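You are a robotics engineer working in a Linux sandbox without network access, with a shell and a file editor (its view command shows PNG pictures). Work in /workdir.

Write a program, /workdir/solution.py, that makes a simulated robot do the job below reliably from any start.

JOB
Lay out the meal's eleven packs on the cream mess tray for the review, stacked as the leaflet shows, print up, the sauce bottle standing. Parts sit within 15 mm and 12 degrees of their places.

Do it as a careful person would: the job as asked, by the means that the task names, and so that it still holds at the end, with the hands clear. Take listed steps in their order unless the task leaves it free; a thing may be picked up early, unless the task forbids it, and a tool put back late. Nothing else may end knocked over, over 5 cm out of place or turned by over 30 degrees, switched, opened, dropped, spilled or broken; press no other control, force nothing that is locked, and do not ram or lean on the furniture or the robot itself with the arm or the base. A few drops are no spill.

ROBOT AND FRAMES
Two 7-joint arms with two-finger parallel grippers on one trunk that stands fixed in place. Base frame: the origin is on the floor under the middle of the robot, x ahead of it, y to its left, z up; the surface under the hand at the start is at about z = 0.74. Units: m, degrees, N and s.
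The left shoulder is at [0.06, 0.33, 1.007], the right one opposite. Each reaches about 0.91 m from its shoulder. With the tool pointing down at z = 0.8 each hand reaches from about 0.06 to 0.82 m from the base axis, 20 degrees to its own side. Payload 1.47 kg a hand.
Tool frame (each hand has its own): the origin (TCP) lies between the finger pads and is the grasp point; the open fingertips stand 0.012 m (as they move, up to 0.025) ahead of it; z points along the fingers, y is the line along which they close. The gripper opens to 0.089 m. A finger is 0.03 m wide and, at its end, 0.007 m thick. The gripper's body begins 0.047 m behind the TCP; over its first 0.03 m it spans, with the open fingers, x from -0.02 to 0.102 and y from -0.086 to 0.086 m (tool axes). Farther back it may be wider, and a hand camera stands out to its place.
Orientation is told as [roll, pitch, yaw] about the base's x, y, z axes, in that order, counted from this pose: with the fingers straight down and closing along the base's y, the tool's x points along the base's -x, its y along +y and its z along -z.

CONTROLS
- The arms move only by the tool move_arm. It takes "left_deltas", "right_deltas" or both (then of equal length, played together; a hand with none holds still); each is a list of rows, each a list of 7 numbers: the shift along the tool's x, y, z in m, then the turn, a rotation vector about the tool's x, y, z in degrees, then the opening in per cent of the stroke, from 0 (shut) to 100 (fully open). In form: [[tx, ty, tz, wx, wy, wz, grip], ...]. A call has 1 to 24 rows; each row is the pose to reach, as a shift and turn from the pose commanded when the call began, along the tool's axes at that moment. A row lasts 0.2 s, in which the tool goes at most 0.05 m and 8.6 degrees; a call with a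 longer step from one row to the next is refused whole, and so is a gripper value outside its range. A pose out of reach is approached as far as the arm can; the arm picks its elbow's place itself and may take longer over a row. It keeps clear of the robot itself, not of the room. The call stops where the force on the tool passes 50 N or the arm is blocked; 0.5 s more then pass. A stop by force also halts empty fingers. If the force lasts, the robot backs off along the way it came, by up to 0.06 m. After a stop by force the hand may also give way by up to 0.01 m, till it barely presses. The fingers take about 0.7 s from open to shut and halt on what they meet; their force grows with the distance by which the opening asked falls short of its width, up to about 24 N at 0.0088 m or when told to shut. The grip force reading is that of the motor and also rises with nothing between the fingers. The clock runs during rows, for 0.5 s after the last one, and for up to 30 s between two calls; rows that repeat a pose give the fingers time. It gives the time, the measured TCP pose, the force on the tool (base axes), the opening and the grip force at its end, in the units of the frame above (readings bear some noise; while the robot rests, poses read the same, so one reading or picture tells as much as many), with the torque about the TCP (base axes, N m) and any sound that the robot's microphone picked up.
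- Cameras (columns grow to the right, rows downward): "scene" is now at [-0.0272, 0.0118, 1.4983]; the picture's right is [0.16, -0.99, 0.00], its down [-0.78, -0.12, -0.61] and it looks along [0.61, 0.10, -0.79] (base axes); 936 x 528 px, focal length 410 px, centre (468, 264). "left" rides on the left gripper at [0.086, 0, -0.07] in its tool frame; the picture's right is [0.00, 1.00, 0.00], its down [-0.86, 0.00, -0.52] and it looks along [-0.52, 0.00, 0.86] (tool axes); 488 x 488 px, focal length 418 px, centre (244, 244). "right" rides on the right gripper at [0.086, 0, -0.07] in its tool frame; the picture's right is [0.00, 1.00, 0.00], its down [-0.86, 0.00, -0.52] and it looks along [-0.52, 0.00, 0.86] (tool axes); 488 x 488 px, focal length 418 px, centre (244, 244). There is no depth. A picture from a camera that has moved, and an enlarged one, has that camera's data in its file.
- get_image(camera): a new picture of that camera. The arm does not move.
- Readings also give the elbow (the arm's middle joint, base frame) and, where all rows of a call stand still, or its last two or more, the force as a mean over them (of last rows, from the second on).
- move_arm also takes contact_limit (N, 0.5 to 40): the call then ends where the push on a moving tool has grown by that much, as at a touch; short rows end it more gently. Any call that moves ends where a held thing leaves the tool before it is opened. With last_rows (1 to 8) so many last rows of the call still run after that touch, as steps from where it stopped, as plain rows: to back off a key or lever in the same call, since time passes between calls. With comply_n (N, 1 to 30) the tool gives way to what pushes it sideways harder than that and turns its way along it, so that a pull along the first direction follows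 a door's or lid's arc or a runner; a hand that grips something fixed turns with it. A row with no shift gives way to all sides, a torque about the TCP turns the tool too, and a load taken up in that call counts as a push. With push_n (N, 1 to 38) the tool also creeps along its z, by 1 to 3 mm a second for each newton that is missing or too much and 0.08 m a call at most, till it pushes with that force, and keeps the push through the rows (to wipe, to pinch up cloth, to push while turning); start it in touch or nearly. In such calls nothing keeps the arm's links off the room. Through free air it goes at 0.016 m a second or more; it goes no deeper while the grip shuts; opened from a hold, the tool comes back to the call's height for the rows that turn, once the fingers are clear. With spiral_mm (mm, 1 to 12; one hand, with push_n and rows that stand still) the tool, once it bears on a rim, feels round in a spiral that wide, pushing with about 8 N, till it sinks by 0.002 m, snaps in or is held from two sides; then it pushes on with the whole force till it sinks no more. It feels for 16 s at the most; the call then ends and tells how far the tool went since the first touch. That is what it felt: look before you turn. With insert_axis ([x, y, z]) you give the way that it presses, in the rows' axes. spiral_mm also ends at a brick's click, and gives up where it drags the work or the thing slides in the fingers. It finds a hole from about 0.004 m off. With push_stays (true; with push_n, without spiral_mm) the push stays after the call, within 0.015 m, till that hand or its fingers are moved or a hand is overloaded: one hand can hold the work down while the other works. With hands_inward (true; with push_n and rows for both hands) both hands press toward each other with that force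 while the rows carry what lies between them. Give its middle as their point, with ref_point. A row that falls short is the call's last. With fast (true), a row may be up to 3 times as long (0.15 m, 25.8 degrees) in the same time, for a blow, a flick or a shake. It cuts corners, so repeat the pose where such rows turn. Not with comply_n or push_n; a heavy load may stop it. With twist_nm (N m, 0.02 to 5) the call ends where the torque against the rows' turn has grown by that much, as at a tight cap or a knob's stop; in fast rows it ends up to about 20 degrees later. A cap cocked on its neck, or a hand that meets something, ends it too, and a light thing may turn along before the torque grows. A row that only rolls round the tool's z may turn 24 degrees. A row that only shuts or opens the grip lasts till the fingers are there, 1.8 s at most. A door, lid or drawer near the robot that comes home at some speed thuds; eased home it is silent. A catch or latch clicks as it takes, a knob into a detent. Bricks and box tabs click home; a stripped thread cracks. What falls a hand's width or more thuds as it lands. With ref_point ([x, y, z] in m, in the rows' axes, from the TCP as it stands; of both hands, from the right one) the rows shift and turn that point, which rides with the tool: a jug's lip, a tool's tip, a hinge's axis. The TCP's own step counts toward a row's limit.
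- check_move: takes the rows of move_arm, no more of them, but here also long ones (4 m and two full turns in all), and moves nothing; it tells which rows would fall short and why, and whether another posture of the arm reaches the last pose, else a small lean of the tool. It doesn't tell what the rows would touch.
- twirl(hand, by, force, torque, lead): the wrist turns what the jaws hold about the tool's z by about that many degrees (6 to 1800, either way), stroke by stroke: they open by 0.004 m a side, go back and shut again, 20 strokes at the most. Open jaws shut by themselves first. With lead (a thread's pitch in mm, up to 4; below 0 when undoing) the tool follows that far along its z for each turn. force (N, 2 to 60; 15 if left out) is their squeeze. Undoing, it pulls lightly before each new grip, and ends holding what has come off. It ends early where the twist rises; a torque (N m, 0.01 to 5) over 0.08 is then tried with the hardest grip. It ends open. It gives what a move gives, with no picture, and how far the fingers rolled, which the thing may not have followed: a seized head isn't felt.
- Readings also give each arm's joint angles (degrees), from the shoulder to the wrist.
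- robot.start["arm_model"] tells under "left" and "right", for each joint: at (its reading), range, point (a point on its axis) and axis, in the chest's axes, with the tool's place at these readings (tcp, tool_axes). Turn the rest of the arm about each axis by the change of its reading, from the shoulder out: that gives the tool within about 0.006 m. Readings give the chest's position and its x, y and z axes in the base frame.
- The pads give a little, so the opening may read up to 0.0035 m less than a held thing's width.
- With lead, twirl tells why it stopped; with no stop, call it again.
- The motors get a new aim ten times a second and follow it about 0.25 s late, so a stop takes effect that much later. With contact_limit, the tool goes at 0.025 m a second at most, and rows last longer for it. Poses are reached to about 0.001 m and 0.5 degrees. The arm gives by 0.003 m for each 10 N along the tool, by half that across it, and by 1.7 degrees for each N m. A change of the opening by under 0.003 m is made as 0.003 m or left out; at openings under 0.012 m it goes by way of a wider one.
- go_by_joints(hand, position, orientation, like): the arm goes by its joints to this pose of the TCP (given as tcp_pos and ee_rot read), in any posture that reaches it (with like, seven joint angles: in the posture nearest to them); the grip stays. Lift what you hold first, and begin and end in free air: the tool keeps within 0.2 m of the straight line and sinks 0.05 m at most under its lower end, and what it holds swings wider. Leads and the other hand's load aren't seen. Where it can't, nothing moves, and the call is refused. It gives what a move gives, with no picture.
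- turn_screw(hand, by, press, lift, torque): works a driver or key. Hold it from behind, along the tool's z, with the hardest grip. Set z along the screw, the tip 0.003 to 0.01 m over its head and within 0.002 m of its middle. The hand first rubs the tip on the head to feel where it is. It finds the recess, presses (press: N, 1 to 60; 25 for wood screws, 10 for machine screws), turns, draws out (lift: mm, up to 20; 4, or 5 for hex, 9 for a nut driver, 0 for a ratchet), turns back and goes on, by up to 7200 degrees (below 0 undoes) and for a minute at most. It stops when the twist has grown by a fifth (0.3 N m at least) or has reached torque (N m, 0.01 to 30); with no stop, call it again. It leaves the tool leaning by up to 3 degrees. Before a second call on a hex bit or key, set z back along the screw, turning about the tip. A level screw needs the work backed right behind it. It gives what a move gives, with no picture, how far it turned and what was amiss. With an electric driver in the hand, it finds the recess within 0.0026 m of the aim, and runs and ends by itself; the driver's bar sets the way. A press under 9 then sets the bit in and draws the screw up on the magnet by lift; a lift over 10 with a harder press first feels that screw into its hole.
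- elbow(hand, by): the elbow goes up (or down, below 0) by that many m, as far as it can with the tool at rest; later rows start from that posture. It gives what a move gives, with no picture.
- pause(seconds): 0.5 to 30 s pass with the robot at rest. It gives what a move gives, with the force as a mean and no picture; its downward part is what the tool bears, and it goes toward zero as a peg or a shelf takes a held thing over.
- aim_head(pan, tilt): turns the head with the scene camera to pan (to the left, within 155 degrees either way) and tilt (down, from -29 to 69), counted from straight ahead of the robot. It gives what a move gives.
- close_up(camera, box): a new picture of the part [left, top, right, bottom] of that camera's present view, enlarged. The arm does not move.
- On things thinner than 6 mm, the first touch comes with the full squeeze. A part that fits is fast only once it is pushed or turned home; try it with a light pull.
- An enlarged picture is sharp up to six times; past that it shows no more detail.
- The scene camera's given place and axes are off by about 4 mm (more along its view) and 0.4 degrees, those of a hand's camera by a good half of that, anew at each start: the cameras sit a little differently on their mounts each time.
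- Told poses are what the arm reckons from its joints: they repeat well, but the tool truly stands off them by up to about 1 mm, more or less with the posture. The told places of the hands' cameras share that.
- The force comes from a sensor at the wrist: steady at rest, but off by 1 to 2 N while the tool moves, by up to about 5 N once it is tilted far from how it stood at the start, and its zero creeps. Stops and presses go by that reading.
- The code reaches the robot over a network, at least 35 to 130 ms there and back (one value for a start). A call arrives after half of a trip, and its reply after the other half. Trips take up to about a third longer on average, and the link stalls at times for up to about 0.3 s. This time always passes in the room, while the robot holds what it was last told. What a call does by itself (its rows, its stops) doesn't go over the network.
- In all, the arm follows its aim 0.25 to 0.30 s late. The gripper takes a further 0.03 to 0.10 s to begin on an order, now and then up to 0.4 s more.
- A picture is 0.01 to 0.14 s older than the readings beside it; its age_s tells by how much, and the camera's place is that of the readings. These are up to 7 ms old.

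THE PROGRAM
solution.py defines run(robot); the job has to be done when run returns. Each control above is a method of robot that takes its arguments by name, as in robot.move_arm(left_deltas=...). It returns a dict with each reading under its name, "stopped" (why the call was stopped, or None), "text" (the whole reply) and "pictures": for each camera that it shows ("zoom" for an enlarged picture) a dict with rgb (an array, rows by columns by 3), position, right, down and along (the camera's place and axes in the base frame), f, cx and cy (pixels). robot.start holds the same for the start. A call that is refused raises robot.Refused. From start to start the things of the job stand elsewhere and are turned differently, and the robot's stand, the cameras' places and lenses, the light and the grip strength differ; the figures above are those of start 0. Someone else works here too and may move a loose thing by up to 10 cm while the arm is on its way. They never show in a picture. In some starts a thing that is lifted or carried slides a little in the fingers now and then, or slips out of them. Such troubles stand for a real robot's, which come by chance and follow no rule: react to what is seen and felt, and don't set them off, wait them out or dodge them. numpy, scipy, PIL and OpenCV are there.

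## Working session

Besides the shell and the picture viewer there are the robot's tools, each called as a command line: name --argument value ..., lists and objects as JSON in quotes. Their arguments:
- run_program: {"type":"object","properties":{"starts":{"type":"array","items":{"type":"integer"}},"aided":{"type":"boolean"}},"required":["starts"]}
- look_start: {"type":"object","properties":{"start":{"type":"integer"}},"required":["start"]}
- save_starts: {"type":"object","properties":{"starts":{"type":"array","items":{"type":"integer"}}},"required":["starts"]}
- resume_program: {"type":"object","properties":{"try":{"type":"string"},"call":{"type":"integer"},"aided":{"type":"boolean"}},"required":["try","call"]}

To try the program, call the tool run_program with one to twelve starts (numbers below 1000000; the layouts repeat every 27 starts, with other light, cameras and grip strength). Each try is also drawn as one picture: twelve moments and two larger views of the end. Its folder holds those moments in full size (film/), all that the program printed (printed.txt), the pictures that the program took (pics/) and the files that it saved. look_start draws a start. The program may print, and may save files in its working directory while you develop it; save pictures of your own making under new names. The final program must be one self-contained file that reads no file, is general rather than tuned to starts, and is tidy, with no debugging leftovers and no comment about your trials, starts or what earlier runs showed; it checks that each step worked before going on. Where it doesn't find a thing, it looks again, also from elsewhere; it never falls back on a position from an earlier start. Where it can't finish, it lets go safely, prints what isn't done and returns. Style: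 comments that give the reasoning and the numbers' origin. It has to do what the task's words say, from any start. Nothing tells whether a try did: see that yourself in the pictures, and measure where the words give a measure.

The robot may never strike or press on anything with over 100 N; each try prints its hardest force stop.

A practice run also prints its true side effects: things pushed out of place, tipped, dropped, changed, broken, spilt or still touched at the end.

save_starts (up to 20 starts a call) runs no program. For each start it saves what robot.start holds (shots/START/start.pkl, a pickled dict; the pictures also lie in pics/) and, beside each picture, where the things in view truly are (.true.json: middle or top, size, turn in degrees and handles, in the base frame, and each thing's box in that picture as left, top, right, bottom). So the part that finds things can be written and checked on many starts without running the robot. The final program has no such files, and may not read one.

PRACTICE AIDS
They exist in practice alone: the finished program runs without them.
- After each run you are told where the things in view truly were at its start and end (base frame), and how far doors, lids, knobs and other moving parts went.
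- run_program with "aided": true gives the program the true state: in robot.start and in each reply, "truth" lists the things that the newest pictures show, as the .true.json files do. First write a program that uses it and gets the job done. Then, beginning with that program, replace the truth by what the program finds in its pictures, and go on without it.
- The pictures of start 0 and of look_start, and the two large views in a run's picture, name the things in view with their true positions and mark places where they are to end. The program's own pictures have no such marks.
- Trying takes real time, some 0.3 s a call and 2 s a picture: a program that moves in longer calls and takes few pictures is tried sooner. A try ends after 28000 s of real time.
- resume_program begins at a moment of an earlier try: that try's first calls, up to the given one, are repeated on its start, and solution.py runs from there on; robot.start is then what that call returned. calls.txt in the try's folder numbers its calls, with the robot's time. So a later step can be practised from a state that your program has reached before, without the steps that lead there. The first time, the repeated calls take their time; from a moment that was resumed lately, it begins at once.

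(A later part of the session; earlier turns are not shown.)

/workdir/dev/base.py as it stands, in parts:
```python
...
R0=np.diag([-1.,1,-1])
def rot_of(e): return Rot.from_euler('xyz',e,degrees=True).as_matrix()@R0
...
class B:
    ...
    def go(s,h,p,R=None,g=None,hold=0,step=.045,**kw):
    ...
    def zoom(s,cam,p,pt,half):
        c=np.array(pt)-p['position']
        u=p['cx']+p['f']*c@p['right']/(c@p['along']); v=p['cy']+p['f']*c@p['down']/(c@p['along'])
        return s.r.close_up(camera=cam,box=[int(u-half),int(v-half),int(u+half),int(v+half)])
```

View /workdir/dev/v/a.png

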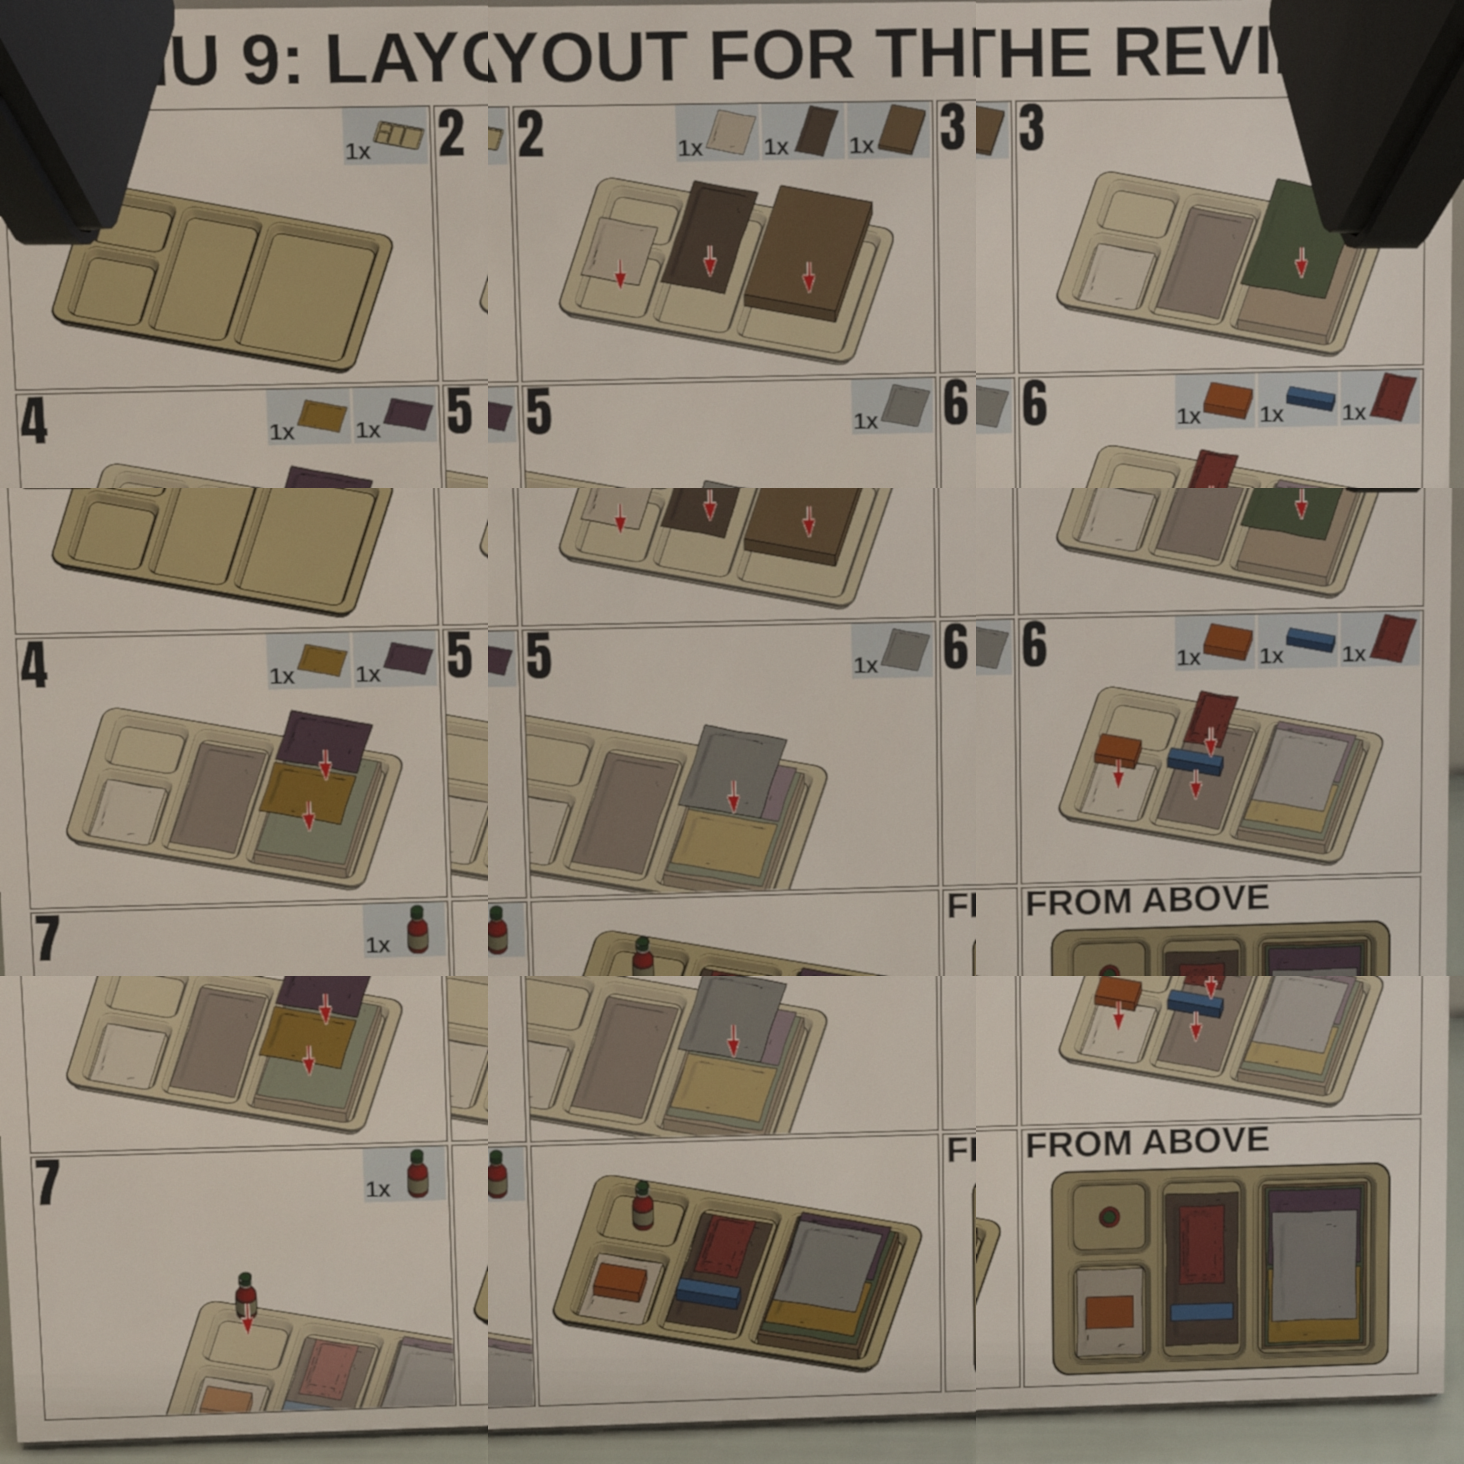

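```bash
cd /workdir; python3 -c "
from PIL import Image
import cv2, numpy as np
im=np.array(Image.open('runs/006_start0/pics/004_zoom.png').rotate(180))
# tray outline as four lines
big=cv2.resize(im,None,fx=3,fy=3,interpolation=cv2.INTER_CUBIC)
g=cv2.cvtColor(im,cv2.COLOR_RGB2GRAY).astype(float)
g=cv2.GaussianBlur(g,(0,0),.7)
def edge(pts,d):
    out=[]
    for p in pts:
        t=np.arange(-9,9.01,.25)
        xs=p[0]+t*d[0]; ys=p[1]+t*d[1]
        v=cv2.remap(g.astype('f4'),xs[None].astype('f4'),ys[None].astype('f4'),cv2.INTER_CUBIC)[0]
        k=np.argmin(v); out.append((xs[k],ys[k]))
    vx,vy,x,y=cv2.fitLine(np.float32(out),cv2.DIST_HUBER,0,.01,.01).ravel()
    return np.cross([x,y,1],[x+vx,y+vy,1])
L=edge([(71,y) for y in range(225,375,5)],(1,0)); R=edge([(418,y) for y in range(215,365,5)],(1,0))
T=edge([(x,187+ (x-90)*-0.03) for x in range(100,390,5)],(0,1)); Bm=edge([(x,402+(x-90)*-0.03) for x in range(100,390,5)],(0,1))
c=[np.cross(a,b) for a,b in((L,T),(R,T),(R,Bm),(L,Bm))]; c=np.float32([p[:2]/p[2] for p in c]); print(c)
S=3;M=20
H=cv2.getPerspectiveTransform(c,np.float32([[M,M],[380+M,M],[380+M,230+M],[M,230+M]])*S)
w=cv2.warpPerspective(im,H,((380+2*M)*S,(230+2*M)*S),flags=cv2.INTER_CUBIC)
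w=np.clip(w*1.5,0,255).astype('u1')
for x in range(-180,181,20):
    X=(x+190+M)*S; cv2.line(w,(X,0),(X,12),(255,0,0)); cv2.putText(w,str(x),(X-14,28),0,.4,(255,0,0))
for y in range(-100,101,20):
    Y=(115-y+M)*S; cv2.line(w,(0,Y),(12,Y),(255,0,0)); cv2.putText(w,str(y),(14,Y+4),0,.4,(255,0,0))
Image.fromarray(w).save('dev/v/leaf.png')
W=Image.new('RGB',(1400,528))
W.paste(Image.open('runs/006_start0/pics/020_zoom.png').crop((118,0,818,528)),(0,0));W.paste(Image.open('runs/006_start0/pics/021_zoom.png').crop((118,0,818,528)),(700,0));W.save('dev/v/a.png')
"
```

```text
[[ 75.59803 194.98325]
 [412.84424 186.4072 ]
 [410.9512  386.5006 ]
 [ 77.32564 398.06345]]
```

View /workdir/dev/v/leaf.png

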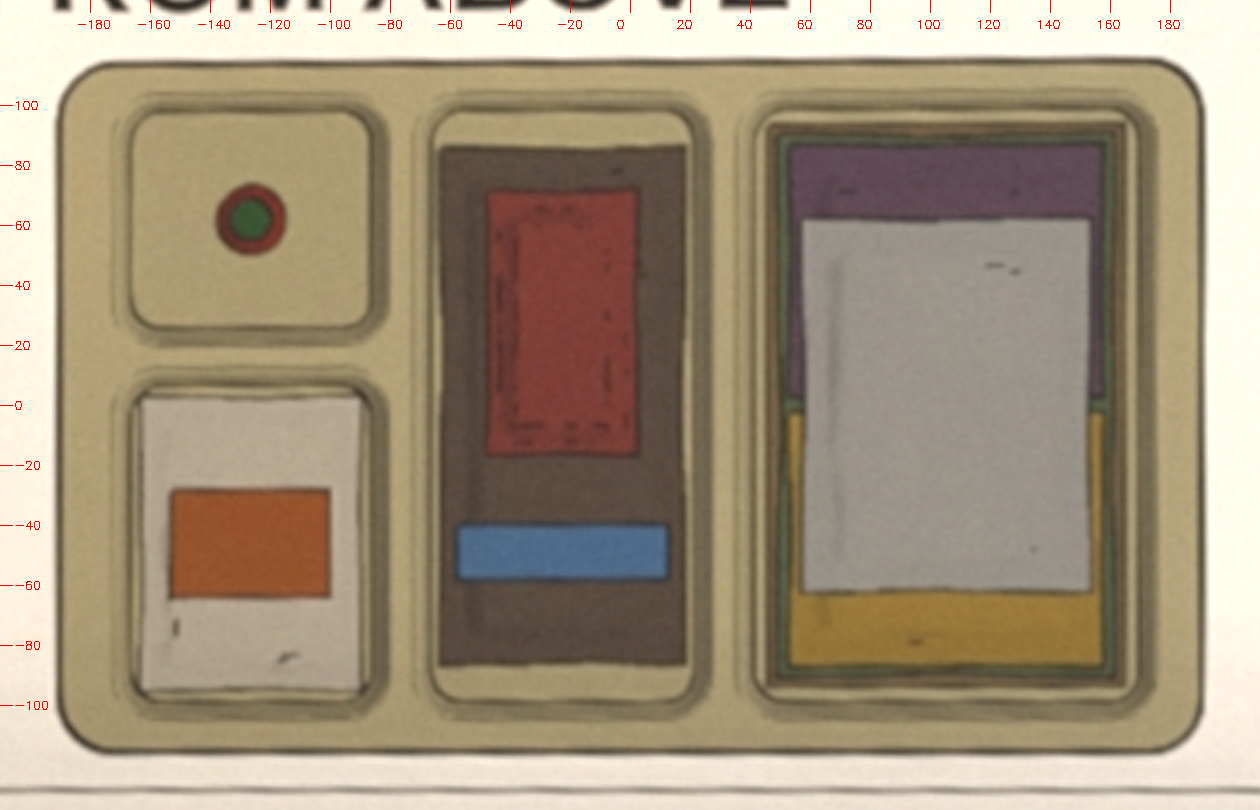

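View /workdir/dev/v/a.png

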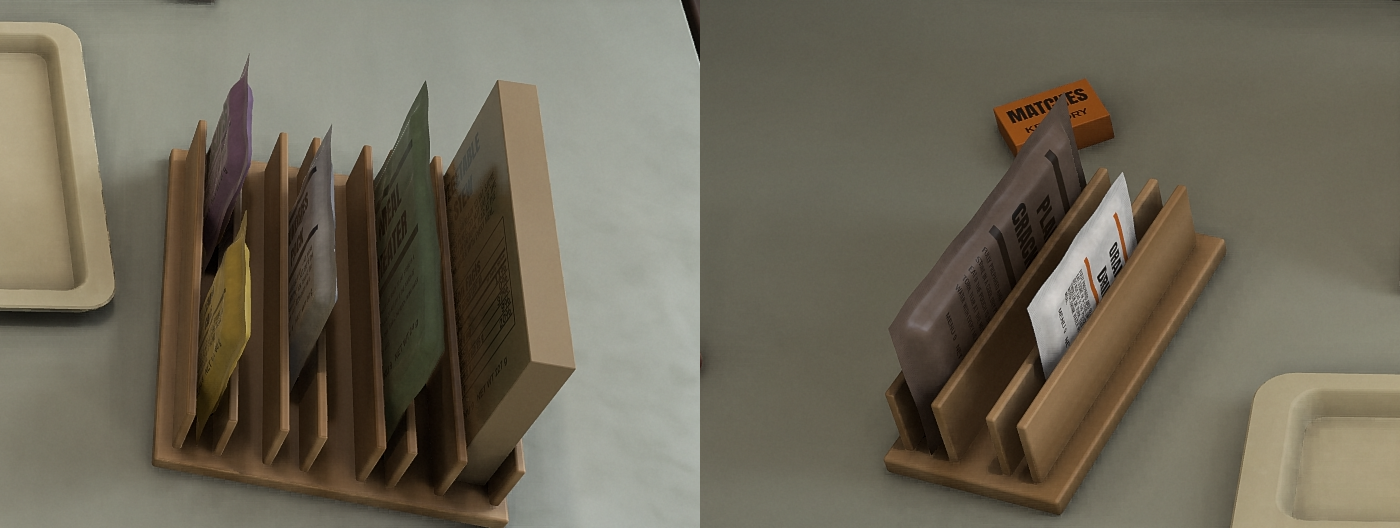

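```bash
cd /workdir
cat dev/base.py > solution.py; cat >> solution.py <<'EOF'
def run(robot):
    b=B(robot)
    b.go('left',[.33,.55,1.05]); b.go('right',[.33,-.55,1.05])
    robot.aim_head(pan=0,tilt=48)
    o=robot.get_image(camera='scene'); p=o['pictures']['scene']
    T=list(o['truth'])
    for pt in ([.68,.36,.77],[.6,0,.75],[.63,-.33,.79],[.87,-.05,.85]):
        z=b.zoom('scene',p,pt,int(p['f']*.2))
        T+=z['truth']
    pickle.dump(T,open('truth.pkl','wb'))
EOF
```

```text
(no output)
```

run_program --starts '[28,29,31,35,39,46,47,50]' --aided true

```text
start 28: the program ran to its end; ended at 6 s after 8 calls; force stops 0; side effects: none; picture: runs/007_start28/film.png
truly, at the start (base frame, m): mess tray middle [0.486, -0.044, 0.749], turned 162.0 degrees; stew carton middle [0.644, -0.408, 0.809], turned -84.0 degrees; heater sleeve middle [0.639, -0.361, 0.806], turned -84.0 degrees; raisin pouch middle [0.686, -0.261, 0.802], turned -84.0 degrees; cake pouch middle [0.57, -0.274, 0.802], turned -84.0 degrees; sundries pack middle [0.634, -0.314, 0.798], turned -84.0 degrees; cracker pouch middle [0.637, 0.283, 0.791], turned -109.0 degrees; jam pouch middle [0.639, 0.42, 0.748], turned -85.0 degrees; mint roll middle [0.411, 0.219, 0.749], turned -25.0 degrees; orange drink sachet middle [0.621, 0.238, 0.787], turned -109.0 degrees; match box middle [0.778, 0.466, 0.748], turned 52.0 degrees; mini sauce bottle middle [0.793, 0.253, 0.772], turned 106.0 degrees; pouch rack middle [0.629, 0.26, 0.764], turned -109.0 degrees
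truly, at the end (base frame, m): mess tray middle [0.486, -0.044, 0.749], turned 162.0 degrees; stew carton middle [0.644, -0.408, 0.809], turned -84.0 degrees; heater sleeve middle [0.639, -0.361, 0.806], turned -84.0 degrees; raisin pouch middle [0.686, -0.261, 0.802], turned -84.0 degrees; cake pouch middle [0.57, -0.274, 0.802], turned -84.0 degrees; sundries pack middle [0.634, -0.314, 0.798], turned -84.0 degrees; cracker pouch middle [0.637, 0.283, 0.791], turned -109.0 degrees; jam pouch middle [0.639, 0.42, 0.748], turned -85.0 degrees; mint roll middle [0.411, 0.219, 0.749], turned -25.0 degrees; orange drink sachet middle [0.621, 0.238, 0.787], turned -109.0 degrees; match box middle [0.778, 0.466, 0.748], turned 52.0 degrees; mini sauce bottle middle [0.793, 0.253, 0.772], turned 106.0 degrees
left 2.6 [0.3292, 0.5501, 1.0497] [-0.1, 0.0, 0.0] err 0.0009 [-0.4, 0.2, -0.1] 0.0888 0.1 
right 4.1 [0.3301, -0.5503, 1.0497] [-0.1, -0.1, 0.0] err 0.0004 [0.3, -0.1, -0.2] 0.0888 0.0

start 29: the program ran to its end; ended at 8 s after 8 calls; force stops 0; side effects: none; picture: runs/007_start29/film.png
truly, at the start (base frame, m): mess tray middle [0.474, -0.006, 0.749], turned -167.0 degrees; stew carton middle [0.567, -0.436, 0.809], turned -123.0 degrees; heater sleeve middle [0.593, -0.396, 0.806], turned -123.0 degrees; raisin pouch middle [0.692, -0.348, 0.802], turned -123.0 degrees; cake pouch middle [0.594, -0.286, 0.802], turned -123.0 degrees; sundries pack middle [0.618, -0.357, 0.798], turned -123.0 degrees; cracker pouch middle [0.624, 0.237, 0.791], turned -90.0 degrees; jam pouch middle [0.785, 0.27, 0.748], turned 152.0 degrees; mint roll middle [0.6, 0.333, 0.749], turned -69.0 degrees; orange drink sachet middle [0.624, 0.19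, 0.787], turned -90.0 degrees; match box middle [0.389, 0.201, 0.748], turned 162.0 degrees; mini sauce bottle middle [0.908, 0.353, 0.772], turned 101.0 degrees; pouch rack middle [0.624, 0.213, 0.764], turned -90.0 degrees; pouch rack middle [0.605, -0.376, 0.764], turned -123.0 degrees
truly, at the end (base frame, m): mess tray middle [0.474, -0.006, 0.749], turned -167.0 degrees; stew carton middle [0.567, -0.436, 0.809], turned -123.0 degrees; heater sleeve middle [0.593, -0.396, 0.806], turned -123.0 degrees; raisin pouch middle [0.692, -0.348, 0.802], turned -123.0 degrees; cake pouch middle [0.594, -0.286, 0.802], turned -123.0 degrees; sundries pack middle [0.618, -0.357, 0.798], turned -123.0 degrees; cracker pouch middle [0.624, 0.237, 0.791], turned -90.0 degrees; jam pouch middle [0.785, 0.27, 0.748], turned 152.0 degrees; mint roll middle [0.6, 0.333, 0.749], turned -69.0 degrees; orange drink sachet middle [0.624, 0.19, 0.787], turned -90.0 degrees; match box middle [0.389, 0.201, 0.748], turned 162.0 degrees; mini sauce bottle middle [0.908, 0.353, 0.772], turned 101.0 degrees; pouch rack middle [0.605, -0.376, 0.764], turned -123.0 degrees
left 3.1 [0.3295, 0.5496, 1.0499] [0.0, 0.0, 0.0] err 0.0006 [-0.1, 0.0, 0.0] 0.0889 0.1 
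right 6.1 [0.3308, -0.5494, 1.0501] [0.0, 0.0, -0.1] err 0.0010 [-0.1, -0.1, 0.0] 0.0889 0.0

start 31: the program ran to its end; ended at 7 s after 8 calls; force stops 0; side effects: none; picture: runs/007_start31/film.png
truly, at the start (base frame, m): mess tray middle [0.584, -0.016, 0.749], turned -27.0 degrees; stew carton middle [0.582, -0.409, 0.809], turned -98.0 degrees; heater sleeve middle [0.588, -0.362, 0.806], turned -98.0 degrees; raisin pouch middle [0.658, -0.277, 0.802], turned -98.0 degrees; cake pouch middle [0.543, -0.261, 0.802], turned -98.0 degrees; sundries pack middle [0.594, -0.316, 0.798], turned -98.0 degrees; cracker pouch middle [0.7, 0.28, 0.791], turned -88.0 degrees; jam pouch middle [0.49, 0.27, 0.748], turned 62.0 degrees; mint roll middle [0.6, 0.403, 0.749], turned -140.0 degrees; orange drink sachet middle [0.702, 0.233, 0.787], turned -88.0 degrees; match box middle [0.801, 0.354, 0.748], turned -170.0 degrees; mini sauce bottle middle [0.649, 0.336, 0.772], turned 23.0 degrees; pouch rack middle [0.591, -0.339, 0.764], turned -98.0 degrees
truly, at the end (base frame, m): mess tray middle [0.584, -0.016, 0.749], turned -27.0 degrees; stew carton middle [0.582, -0.409, 0.809], turned -98.0 degrees; heater sleeve middle [0.588, -0.362, 0.806], turned -98.0 degrees; raisin pouch middle [0.658, -0.277, 0.802], turned -98.0 degrees; cake pouch middle [0.543, -0.261, 0.802], turned -98.0 degrees; sundries pack middle [0.594, -0.316, 0.798], turned -98.0 degrees; cracker pouch middle [0.7, 0.28, 0.791], turned -88.0 degrees; jam pouch middle [0.49, 0.27, 0.748], turned 62.0 degrees; mint roll middle [0.6, 0.403, 0.749], turned -140.0 degrees; orange drink sachet middle [0.702, 0.233, 0.787], turned -88.0 degrees; match box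 middle [0.801, 0.354, 0.748], turned -170.0 degrees; mini sauce bottle middle [0.649, 0.336, 0.772], turned 23.0 degrees; pouch rack middle [0.591, -0.339, 0.764], turned -98.0 degrees
left 1.1 [0.3294, 0.5495, 1.0493] [0.1, -0.1, 0.0] err 0.0010 [0.0, -0.3, 0.1] 0.0888 0.0 
right 4.6 [0.3304, -0.5489, 1.05] [0.0, 0.0, -0.1] err 0.0012 [-0.3, -0.1, -0.1] 0.0888 0.0

start 35: the program ran to its end; ended at 7 s after 8 calls; force stops 0; side effects: none; picture: runs/007_start35/film.png
truly, at the start (base frame, m): mess tray middle [0.607, -0.05, 0.749], turned -1.0 degrees; stew carton middle [0.612, -0.384, 0.809], turned -76.0 degrees; heater sleeve middle [0.6, -0.339, 0.806], turned -76.0 degrees; raisin pouch middle [0.634, -0.233, 0.802], turned -76.0 degrees; cake pouch middle [0.521, -0.262, 0.802], turned -76.0 degrees; sundries pack middle [0.589, -0.293, 0.798], turned -76.0 degrees; cracker pouch middle [0.702, 0.228, 0.791], turned -62.0 degrees; jam pouch middle [0.478, 0.228, 0.748], turned -102.0 degrees; mint roll middle [0.886, 0.148, 0.749], turned -132.0 degrees; orange drink sachet middle [0.725, 0.187, 0.787], turned -62.0 degrees; match box middle [0.663, 0.348, 0.748], turned 144.0 degrees; pouch rack middle [0.595, -0.316, 0.764], turned -76.0 degrees; pouch rack middle [0.713, 0.208, 0.764], turned -62.0 degrees; layout leaflet middle [0.93, -0.117, 0.873], turned -88.0 degrees
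truly, at the end (base frame, m): mess tray middle [0.607, -0.05, 0.749], turned -1.0 degrees; stew carton middle [0.612, -0.384, 0.809], turned -76.0 degrees; heater sleeve middle [0.6, -0.339, 0.806], turned -76.0 degrees; raisin pouch middle [0.634, -0.233, 0.802], turned -76.0 degrees; cake pouch middle [0.521, -0.262, 0.802], turned -76.0 degrees; sundries pack middle [0.589, -0.293, 0.798], turned -76.0 degrees; cracker pouch middle [0.702, 0.228, 0.791], turned -62.0 degrees; jam pouch middle [0.478, 0.228, 0.748], turned -102.0 degrees; mint roll middle [0.886, 0.148, 0.749], turned -132.0 degrees; orange drink sachet middle [0.725, 0.187, 0.787], turned -62.0 degrees; match box middle [0.663, 0.348, 0.748], turned 144.0 degrees; mini sauce bottle middle [0.775, 0.394, 0.772], turned -147.0 degrees
left 3.2 [0.3301, 0.5492, 1.0509] [0.0, 0.0, -0.1] err 0.0012 [-0.1, 0.1, 0.0] 0.0887 0.1 
right 5.7 [0.3298, -0.5503, 1.0499] [0.1, -0.3, -0.2] err 0.0004 [-0.1, -0.1, -0.1] 0.0887 0.1

start 39: the program ran to its end; ended at 5 s after 8 calls; force stops 0; side effects: none; picture: runs/007_start39/film.png
truly, at the start (base frame, m): mess tray middle [0.604, 0.043, 0.749], turned 4.0 degrees; stew carton middle [0.676, -0.3, 0.809], turned -100.0 degrees; heater sleeve middle [0.684, -0.253, 0.806], turned -100.0 degrees; raisin pouch middle [0.756, -0.17, 0.802], turned -100.0 degrees; cake pouch middle [0.642, -0.151, 0.802], turned -100.0 degrees; sundries pack middle [0.692, -0.207, 0.798], turned -100.0 degrees; cracker pouch middle [0.66, 0.342, 0.791], turned -85.0 degrees; jam pouch middle [0.691, 0.465, 0.748], turned -26.0 degrees; mint roll middle [0.882, 0.44, 0.749], turned -81.0 degrees; orange drink sachet middle [0.664, 0.295, 0.787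], turned -85.0 degrees; match box middle [0.545, 0.219, 0.748], turned 31.0 degrees; mini sauce bottle middle [0.435, 0.302, 0.772], turned 138.0 degrees; pouch rack middle [0.662, 0.319, 0.764], turned -85.0 degrees
truly, at the end (base frame, m): mess tray middle [0.604, 0.043, 0.749], turned 4.0 degrees; stew carton middle [0.676, -0.3, 0.809], turned -100.0 degrees; heater sleeve middle [0.684, -0.253, 0.806], turned -100.0 degrees; raisin pouch middle [0.756, -0.17, 0.802], turned -100.0 degrees; cake pouch middle [0.642, -0.151, 0.802], turned -100.0 degrees; sundries pack middle [0.692, -0.207, 0.798], turned -100.0 degrees; cracker pouch middle [0.66, 0.342, 0.791], turned -85.0 degrees; jam pouch middle [0.691, 0.465, 0.748], turned -26.0 degrees; mint roll middle [0.882, 0.44, 0.749], turned -81.0 degrees; orange drink sachet middle [0.664, 0.295, 0.787], turned -85.0 degrees; match box middle [0.545, 0.219, 0.748], turned 31.0 degrees; mini sauce bottle middle [0.435, 0.302, 0.772], turned 138.0 degrees
left 2.4 [0.3296, 0.5504, 1.0504] [-0.1, 0.1, 0.1] err 0.0007 [0.0, -0.2, 0.4] 0.0888 0.0 
right 3.5 [0.3301, -0.5495, 1.0495] [0.0, -0.1, 0.0] err 0.0007 [-0.1, 0.3, -0.2] 0.0888 0.1

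start 46: the program ran to its end; ended at 8 s after 8 calls; force stops 0; side effects: none; picture: runs/007_start46/film.png
truly, at the start (base frame, m): mess tray middle [0.61, -0.139, 0.749], turned -177.0 degrees; stew carton middle [0.678, -0.443, 0.809], turned -90.0 degrees; heater sleeve middle [0.678, -0.396, 0.806], turned -90.0 degrees; raisin pouch middle [0.735, -0.302, 0.802], turned -90.0 degrees; cake pouch middle [0.619, -0.303, 0.802], turned -90.0 degrees; sundries pack middle [0.678, -0.349, 0.798], turned -90.0 degrees; cracker pouch middle [0.742, 0.274, 0.791], turned -91.0 degrees; jam pouch middle [0.576, 0.294, 0.748], turned 84.0 degrees; mint roll middle [0.513, 0.039, 0.749], turned 157.0 degrees; orange drink sachet middle [0.741, 0.227, 0.787], turned -91.0 degrees; match box middle [0.896, 0.339, 0.748], turned -156.0 degrees; mini sauce bottle middle [0.728, 0.055, 0.772], turned 146.0 degrees; pouch rack middle [0.678, -0.373, 0.764], turned -90.0 degrees
truly, at the end (base frame, m): mess tray middle [0.61, -0.139, 0.749], turned -177.0 degrees; stew carton middle [0.678, -0.443, 0.809], turned -90.0 degrees; heater sleeve middle [0.678, -0.396, 0.806], turned -90.0 degrees; raisin pouch middle [0.735, -0.302, 0.802], turned -90.0 degrees; cake pouch middle [0.619, -0.303, 0.802], turned -90.0 degrees; sundries pack middle [0.678, -0.349, 0.798], turned -90.0 degrees; cracker pouch middle [0.742, 0.274, 0.791], turned -91.0 degrees; jam pouch middle [0.576, 0.294, 0.748], turned 84.0 degrees; mint roll middle [0.513, 0.039, 0.749], turned 157.0 degrees; orange drink sachet middle [0.741, 0.227, 0.787], turned -91.0 degrees; match box middle [0.896, 0.339, 0.748], turned -156.0 degrees; mini sauce bottle middle [0.728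, 0.055, 0.772], turned 146.0 degrees
left 3.5 [0.3306, 0.5495, 1.0508] [0.0, 0.0, -0.1] err 0.0011 [0.2, -0.2, -0.1] 0.0889 0.0 
right 6.1 [0.3302, -0.5501, 1.0496] [0.2, -0.2, -0.1] err 0.0005 [0.0, 0.0, 0.0] 0.0889 0.1

start 47: the program ran to its end; ended at 7 s after 8 calls; force stops 0; side effects: none; picture: runs/007_start47/film.png
truly, at the start (base frame, m): mess tray middle [0.513, -0.056, 0.749], turned -12.0 degrees; stew carton middle [0.698, -0.419, 0.809], turned -90.0 degrees; heater sleeve middle [0.698, -0.372, 0.806], turned -90.0 degrees; raisin pouch middle [0.755, -0.277, 0.802], turned -90.0 degrees; cake pouch middle [0.639, -0.278, 0.802], turned -90.0 degrees; sundries pack middle [0.697, -0.325, 0.798], turned -90.0 degrees; cracker pouch middle [0.507, 0.259, 0.791], turned -127.0 degrees; jam pouch middle [0.531, 0.411, 0.748], turned 6.0 degrees; mint roll middle [0.683, 0.128, 0.749], turned -177.0 degrees; orange drink sachet middle [0.479, 0.222, 0.787], turned -127.0 degrees; match box middle [0.722, 0.475, 0.748], turned 96.0 degrees; mini sauce bottle middle [0.867, 0.249, 0.772], turned -112.0 degrees; pouch rack middle [0.493, 0.24, 0.764], turned -127.0 degrees; pouch rack middle [0.698, -0.348, 0.764], turned -89.0 degrees
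truly, at the end (base frame, m): mess tray middle [0.513, -0.056, 0.749], turned -12.0 degrees; stew carton middle [0.698, -0.419, 0.809], turned -90.0 degrees; heater sleeve middle [0.698, -0.372, 0.806], turned -90.0 degrees; raisin pouch middle [0.755, -0.277, 0.802], turned -90.0 degrees; cake pouch middle [0.639, -0.278, 0.802], turned -90.0 degrees; sundries pack middle [0.697, -0.325, 0.798], turned -90.0 degrees; cracker pouch middle [0.507, 0.259, 0.791], turned -127.0 degrees; jam pouch middle [0.531, 0.411, 0.748], turned 6.0 degrees; mint roll middle [0.683, 0.128, 0.749], turned -177.0 degrees; orange drink sachet middle [0.479, 0.222, 0.787], turned -127.0 degrees; match box middle [0.722, 0.475, 0.748], turned 96.0 degrees; mini sauce bottle middle [0.867, 0.249, 0.772], turned -112.0 degrees
left 2.0 [0.3299, 0.5502, 1.0494] [-0.2, -0.1, -0.1] err 0.0006 [-0.1, -0.4, 0.3] 0.0889 0.0 
right 5.2 [0.3304, -0.5496, 1.0505] [-0.1, 0.0, -0.1] err 0.0008 [0.0, 0.4, 0.1] 0.0889 0.0

start 50: the program ran to its end; ended at 8 s after 8 calls; force stops 0; side effects: none; picture: runs/007_start50/film.png
truly, at the start (base frame, m): mess tray middle [0.619, 0.102, 0.749], turned 95.0 degrees; stew carton middle [0.613, -0.332, 0.809], turned -109.0 degrees; heater sleeve middle [0.628, -0.287, 0.806], turned -109.0 degrees; raisin pouch middle [0.713, -0.216, 0.802], turned -109.0 degrees; cake pouch middle [0.603, -0.18, 0.802], turned -109.0 degrees; sundries pack middle [0.643, -0.243, 0.798], turned -109.0 degrees; cracker pouch middle [0.636, 0.434, 0.791], turned -107.0 degrees; jam pouch middle [0.819, 0.554, 0.748], turned -75.0 degrees; mint roll middle [0.371, 0.286, 0.749], turned -139.0 degrees; orange drink sachet middle [0.622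, 0.389, 0.787], turned -107.0 degrees; match box middle [0.506, 0.599, 0.748], turned 90.0 degrees; mini sauce bottle middle [0.781, 0.379, 0.772], turned -84.0 degrees; pouch rack middle [0.629, 0.412, 0.764], turned -107.0 degrees; pouch rack middle [0.636, -0.265, 0.764], turned -108.0 degrees
truly, at the end (base frame, m): mess tray middle [0.619, 0.102, 0.749], turned 95.0 degrees; stew carton middle [0.613, -0.332, 0.809], turned -109.0 degrees; heater sleeve middle [0.628, -0.287, 0.806], turned -109.0 degrees; raisin pouch middle [0.713, -0.216, 0.802], turned -109.0 degrees; cake pouch middle [0.603, -0.18, 0.802], turned -109.0 degrees; sundries pack middle [0.643, -0.243, 0.798], turned -109.0 degrees; cracker pouch middle [0.636, 0.434, 0.791], turned -107.0 degrees; jam pouch middle [0.819, 0.554, 0.748], turned -75.0 degrees; mint roll middle [0.371, 0.286, 0.749], turned -139.0 degrees; orange drink sachet middle [0.622, 0.389, 0.787], turned -107.0 degrees; match box middle [0.506, 0.599, 0.748], turned 90.0 degrees; mini sauce bottle middle [0.781, 0.379, 0.772], turned -84.0 degrees; pouch rack middle [0.629, 0.412, 0.764], turned -107.0 degrees
left 2.4 [0.3303, 0.5502, 1.0499] [0.0, 0.0, -0.1] err 0.0004 [0.2, 0.2, 0.0] 0.0888 0.0 
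right 6.3 [0.3304, -0.5498, 1.0512] [0.0, 0.0, 0.0] err 0.0013 [0.0, 0.0, -0.1] 0.0888 0.0
```

```bash
cd /workdir; ls runs/007_start28/pics/*.png | xargs -n1 basename | tr '\n' ' '; python3 -c "
from PIL import Image
import glob
W=Image.new('RGB',(1600,1300))
for i,s in enumerate([28,29,31,35,39,46,47,50]):
    f=sorted(glob.glob(f'runs/007_start{s}/pics/*zoom.png'))
    for j,k in enumerate((0,2,3)):
        im=Image.open(f[k]); w=im.size[0]
        im=im.crop((w//2-300,0,w//2+300,528)).resize((266,234)) if j<2 else im.crop((w//2-400,0,w//2+400,528)).resize((266,176))
        W.paste(im,((i%2)*800+j*266,(i//2)*236))
W.crop((0,0,1600,944)).save('dev/v/a.png')
"
```

```text
000_left.png 000_right.png 000_scene.png 005_scene.png 006_zoom.png 007_zoom.png 008_zoom.png 009_zoom.png 
```

View /workdir/dev/v/a.png

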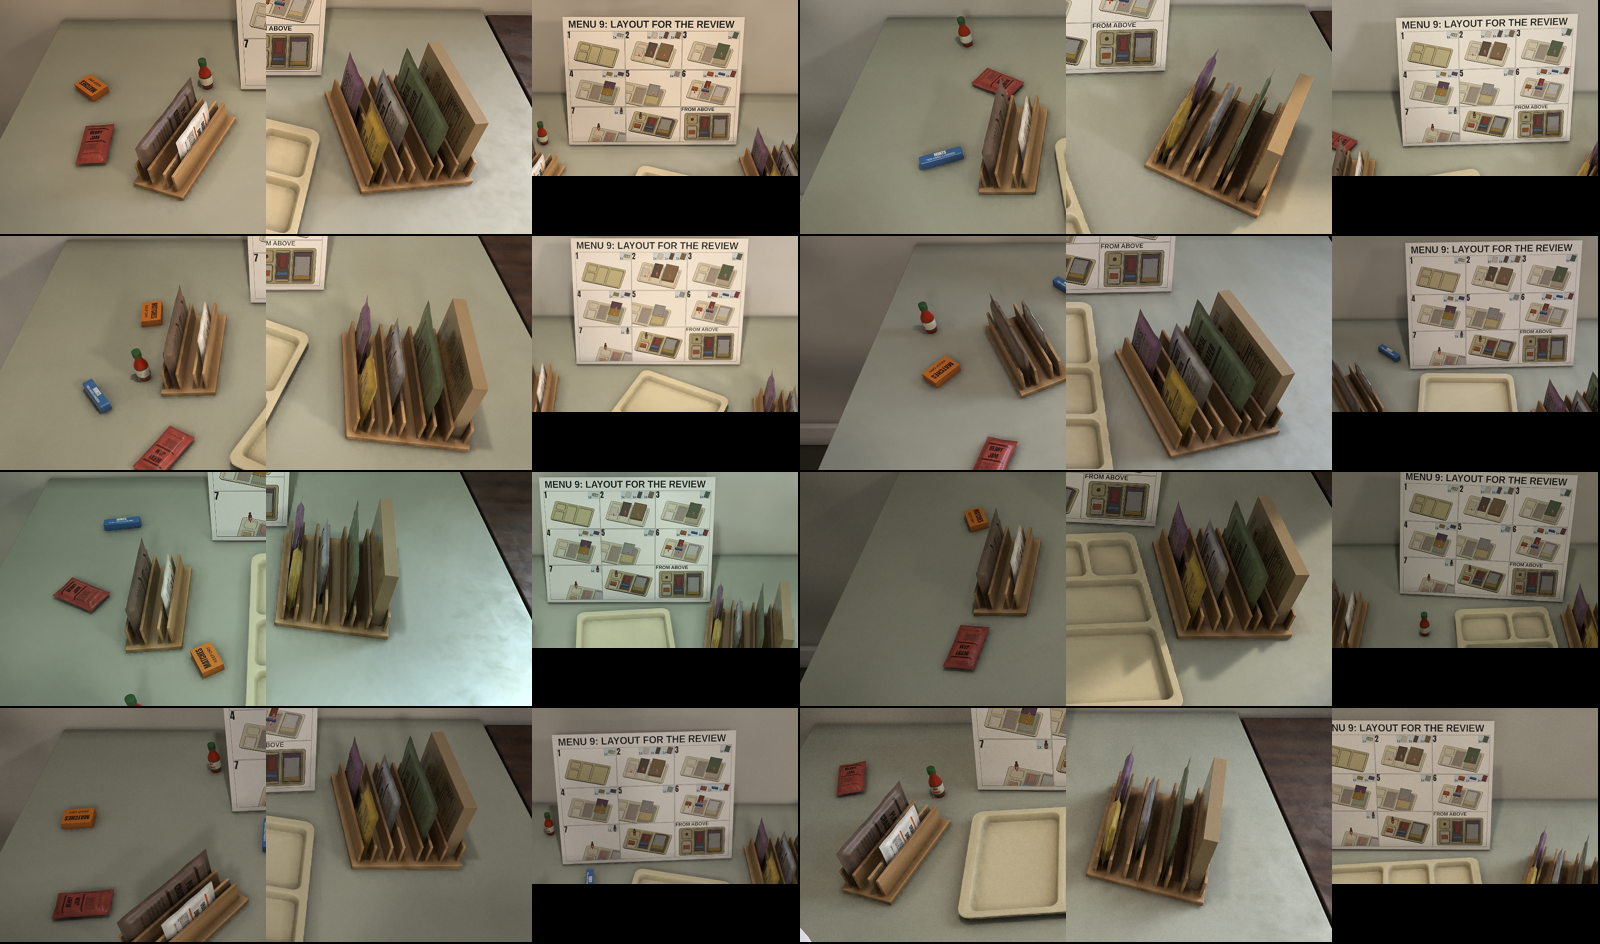

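```bash
cd /workdir; cat > dev/exp1.py <<'EOF'
UP=np.array([0,0,1.])
def dirv(a): return np.array([np.cos(np.radians(a)),np.sin(np.radians(a)),0])
def tip(w): return .012+.055*np.sqrt(1-((w/2-.0089)/.055)**2)-.042
PK={'cracker pouch':(-.0224,0,.082,.172,.016,'left'),'orange drink sachet':(-.1263,-.046,.074,.098,.008,'left'),
 'stew carton':(.1057,0,.118,.186,.021,'right'),'heater sleeve':(.1057,0,.112,.18,.008,'right'),'cake pouch':(.1057,-.046,.104,.084,.014,'right'),
 'raisin pouch':(.1057,.046,.104,.084,.014,'right'),'sundries pack':(.1057,0,.096,.124,.012,'right')}
def rows_go(b,h,poses,**kw):
    rows=[]
    for p,R,g in poses:
        rows.append([float(v) for v in list(b.R[h].T@(p-b.P[h]))+list(Rot.from_matrix(b.R[h].T@R).as_rotvec(degrees=True))+[g]])
    o=b.r.move_arm(**{h+'_deltas':rows},**kw)
    b.P[h]=np.array(o[h+'_tcp_pos']); b.R[h]=rot_of(o[h+'_ee_rot']); b.g[h]=g
    print('rows',o['time'],o[h+'_tcp_pos'],o[h+'_force'],o[h+'_grip_width'],o['stopped'])
    return o
def run(robot):
    b=B(robot)
    T={t['name']:t for t in robot.start['truth']}
    tray=T['mess tray']; tc=np.array(tray['centre']); X=dirv(tray['yaw']); Y=dirv(tray['yaw']+90)
    def see(n,tag,pt):
        p=robot.start['pictures']['scene']
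        o=b.zoom('scene',p,pt,60)
        t={t['name']:t for t in o['truth']}.get(n)
        if t:
            d=np.array(t['centre'])-tc
            print('  ##',tag,n,'err %.1f %.1f'%((d@X-PK[n][0])*1e3,(d@Y-PK[n][1])*1e3),'z',t['centre'][2],t['foot_top_z'],'yaw',(t['yaw']-tray['yaw']+90)%180-90,'tilt',t['tilt'])
    sup={'cracker pouch':.743,'orange drink sachet':.743,'stew carton':.743,'heater sleeve':.764,'cake pouch':.772,'raisin pouch':.772,'sundries pack':.786}
    b.go('right',[.40,-.35,1.05])
    for name,(px,py,L,W,t,h) in PK.items():
        print('=====',name)
        if name=='stew carton': b.go('left',[.35,.5,1.05],R0)
        c=np.array(T[name]['centre']); n=dirv(T[name]['yaw'])*(1 if h=='left' else -1)
        sg=-1 if h=='left' else 1
        y=sg*n; z=-UP; R=np.array([np.cross(y,z),y,z]).T
        dl=.003
        top=c+UP*L/2
        b.go(h,top+UP*.09,R,g=(t+.022)/.089*100)
        b.go(h,top-UP*dl,R,step=.03)
        b.go(h,b.P[h],R,g=0,hold=1)
        b.go(h,top+UP*.13,R,step=.03)
        hd=X*sg*-1
        goal=tc+X*px+Y*py; goal[2]=sup[name]
        phi=np.radians(45)
        e1=lambda a: hd*np.cos(a)-UP*np.sin(a)
        nn=lambda a: hd*np.sin(a)+UP*np.cos(a)
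        y=sg*nn(phi); z=e1(phi); R=np.array([np.cross(y,z),y,z]).T
        piv=goal+hd*L/2
        P=piv-(L-dl)*e1(phi)+t/2*nn(phi)
        b.go(h,P+UP*.13,R)
        b.go(h,P+UP*.012,R,step=.03)
        see(name,'held',goal)
        b.go(h,P-UP*.006,R,step=.004,contact_limit=2)
        print('   touch at %.1f mm'%((b.P[h]-P)[2]*1e3))
        see(name,'touch',goal)
        w=t+.03; g=w/.089*100
        m0=dl+tip(t)
        b.go(h,b.P[h]+nn(phi)*.005,R,g=g,hold=1)
        see(name,'open',goal)
        floor=max(sup[name],.758)+.003+.007*np.cos(phi)
        m1=.012
        a1=np.arcsin((floor+m1*np.sin(phi)-sup[name])/L); a0=phi-.01/L
        poses=[]
        for k in np.linspace(0,1,7)[1:]:
            a=a0+(a1-a0)*k; m=m0+(m1-m0)*k
            poses.append((piv-L*e1(a)+(m-tip(w))*e1(phi)+w/2*nn(phi),R,g))
        rows_go(b,h,poses)
        see(name,'low',goal)
        b.go(h,b.P[h]-hd*.02+UP*.006,R,step=.005)
        b.go(h,b.P[h]-e1(phi)*.05+UP*.08,R)
        see(name,'end',goal)
EOF
cat dev/base.py dev/exp1.py > solution.py
```

```text
(no output)
```

run_program --starts '[0]' --aided true

```text
start 0: the program ran to its end; ended at 132 s after 114 calls; force stops 0; side effects: none; picture: runs/008_start0/film.png
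truly, at the start (base frame, m): mess tray middle [0.588, 0.082, 0.749], turned -82.0 degrees; stew carton middle [0.513, -0.31, 0.809], turned -94.0 degrees; heater sleeve middle [0.516, -0.263, 0.806], turned -94.0 degrees; raisin pouch middle [0.578, -0.172, 0.802], turned -94.0 degrees; cake pouch middle [0.462, -0.167, 0.802], turned -94.0 degrees; sundries pack middle [0.518, -0.216, 0.798], turned -94.0 degrees; cracker pouch middle [0.691, 0.411, 0.791], turned -99.0 degrees; jam pouch middle [0.514, 0.552, 0.748], turned 133.0 degrees; mint roll middle [0.447, 0.334, 0.749], turned -17.0 degrees; orange drink sachet middle [0.684, 0.365, 0.787], turned -99.0 degrees; match box middle [0.851, 0.444, 0.748], turned -52.0 degrees; mini sauce bottle middle [0.652, 0.573, 0.772], turned -84.0 degrees; pouch rack middle [0.517, -0.24, 0.764], turned -93.0 degrees; pouch rack middle [0.688, 0.388, 0.764], turned -99.0 degrees; layout leaflet middle [0.863, 0.028, 0.873], turned -88.0 degrees
truly, at the end (base frame, m): mess tray middle [0.588, 0.082, 0.749], turned -82.0 degrees; stew carton middle [0.602, -0.02, 0.753], turned -82.0 degrees; heater sleeve middle [0.603, -0.02, 0.768], turned -82.0 degrees; raisin pouch middle [0.588, -0.179, 0.802], turned 82.0 degrees; cake pouch middle [0.558, 0.014, 0.779], turned -80.0 degrees; sundries pack middle [0.619, -0.01, 0.787], turned -85.0 degrees; cracker pouch middle [0.585, 0.098, 0.751], turned -82.0 degrees; jam pouch middle [0.514, 0.552, 0.748], turned 133.0 degrees; mint roll middle [0.447, 0.334, 0.749], turned -17.0 degrees; orange drink sachet middle [0.525, 0.195, 0.747], turned -82.0 degrees; match box middle [0.851, 0.444, 0.748], turned -52.0 degrees; mini sauce bottle middle [0.652, 0.573, 0.772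], turned -84.0 degrees; pouch rack middle [0.523, -0.243, 0.764], turned -96.0 degrees; layout leaflet middle [0.863, 0.028, 0.873], turned -88.0 degrees
8.0] err 0.0003 [1.1, -0.8, 0.1] 0.0 19.8 
  ## held raisin pouch err 164.6 -84.0 z 0.802 [0.75, 0.854] yaw 1.0 tilt 90
right 108.8 [0.6503, -0.031, 0.8424] [44.8, 0.1, 8.0] err 0.0004 [0.8, -0.4, -0.2] 0.0 19.8 
   touch at -6.0 mm
  ## touch raisin pouch err 164.6 -84.0 z 0.802 [0.75, 0.854] yaw 1.0 tilt 90
right 110.0 [0.6498, -0.0272, 0.846] [45.3, -0.4, 7.9] err 0.0003 [0.9, -0.5, -0.4] 0.0435 0.0 
  ## open raisin pouch err 164.6 -84.0 z 0.802 [0.75, 0.854] yaw 1.0 tilt 90
rows 111.9 [0.6546, -0.0595, 0.8117] [1.3, -1.2, -0.1] 0.0435 None
  ## low raisin pouch err 164.6 -84.0 z 0.802 [0.75, 0.854] yaw 1.0 tilt 90
right 113.6 [0.6569, -0.079, 0.8181] [44.8, 0.1, 7.9] err 0.0007 [1.0, -1.2, -0.2] 0.0435 0.0 
right 114.8 [0.6622, -0.114, 0.934] [44.7, 0.1, 8.3] err 0.0007 [0.9, -0.8, -0.5] 0.0435 0.1 
  ## end raisin pouch err 164.6 -84.0 z 0.802 [0.75, 0.854] yaw 1.0 tilt 90
===== sundries pack
right 116.9 [0.5177, -0.2161, 0.9345] [0.2, 0.1, -3.8] err 0.0015 [0.6, 0.0, -0.5] 0.0336 0.1 
right 118.5 [0.5186, -0.2152, 0.8433] [0.2, -0.1, -3.9] err 0.0010 [0.6, 0.1, -0.4] 0.0336 0.2 
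right 119.5 [0.5187, -0.2169, 0.8437] [-0.5, -0.2, -4.4] err 0.0017 [1.0, -2.4, -0.3] 0.012 23.2 
right 121.1 [0.518, -0.2153, 0.9764] [0.0, 0.2, -3.8] err 0.0008 [1.0, 0.0, -1.2] 0.012 23.4 
right 122.9 [0.6057, -0.0363, 0.9862] [45.4, -0.1, 8.0] err 0.0012 [1.1, -1.0, -0.3] 0.012 23.8 
right 124.3 [0.6042, -0.0361, 0.8686] [44.8, 0.0, 8.1] err 0.0007 [0.7, -1.0, -0.1] 0.012 24.0 
  ## held sundries pack err -18.0 5.9 z 0.836 [0.797, 0.875] yaw 0.0 tilt 46
right 126.1 [0.6043, -0.0364, 0.8544] [45.2, 0.1, 8.1] err 0.0044 [0.6, -0.7, 0.4] 0.012 24.0 stopped in row 5 (right hand): the force on the tool changed by as much as was asked; the commanded pose now lies on the row's line, as far along as the tool got
   touch at -1.6 mm
  ## touch sundries pack err -18.0 5.9 z 0.822 [0.784, 0.861] yaw 0.0 tilt 45
right 127.2 [0.6038, -0.0332, 0.858] [44.6, 0.1, 7.6] err 0.0003 [0.5, -1.0, -0.5] 0.042 0.0 
  ## open sundries pack err -15.6 8.5 z 0.816 [0.77, 0.862] yaw -1.0 tilt 42
rows 129.2 [0.6086, -0.0623, 0.8259] [0.4, -0.5, 0.0] 0.042 None
  ## low sundries pack err -10.3 17.9 z 0.787 [0.77, 0.805] yaw -3.0 tilt 11
right 130.9 [0.6116, -0.0816, 0.8319] [45.2, -0.4, 8.1] err 0.0005 [1.1, -0.6, -0.2] 0.042 0.1 
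right 132.1 [0.616, -0.1163, 0.9468] [44.6, -0.1, 7.9] err 0.0008 [1.0, -0.8, -0.8] 0.042 0.1 
  ## end sundries pack err -10.3 17.9 z 0.787 [0.77, 0.805] yaw -3.0 tilt 11
```

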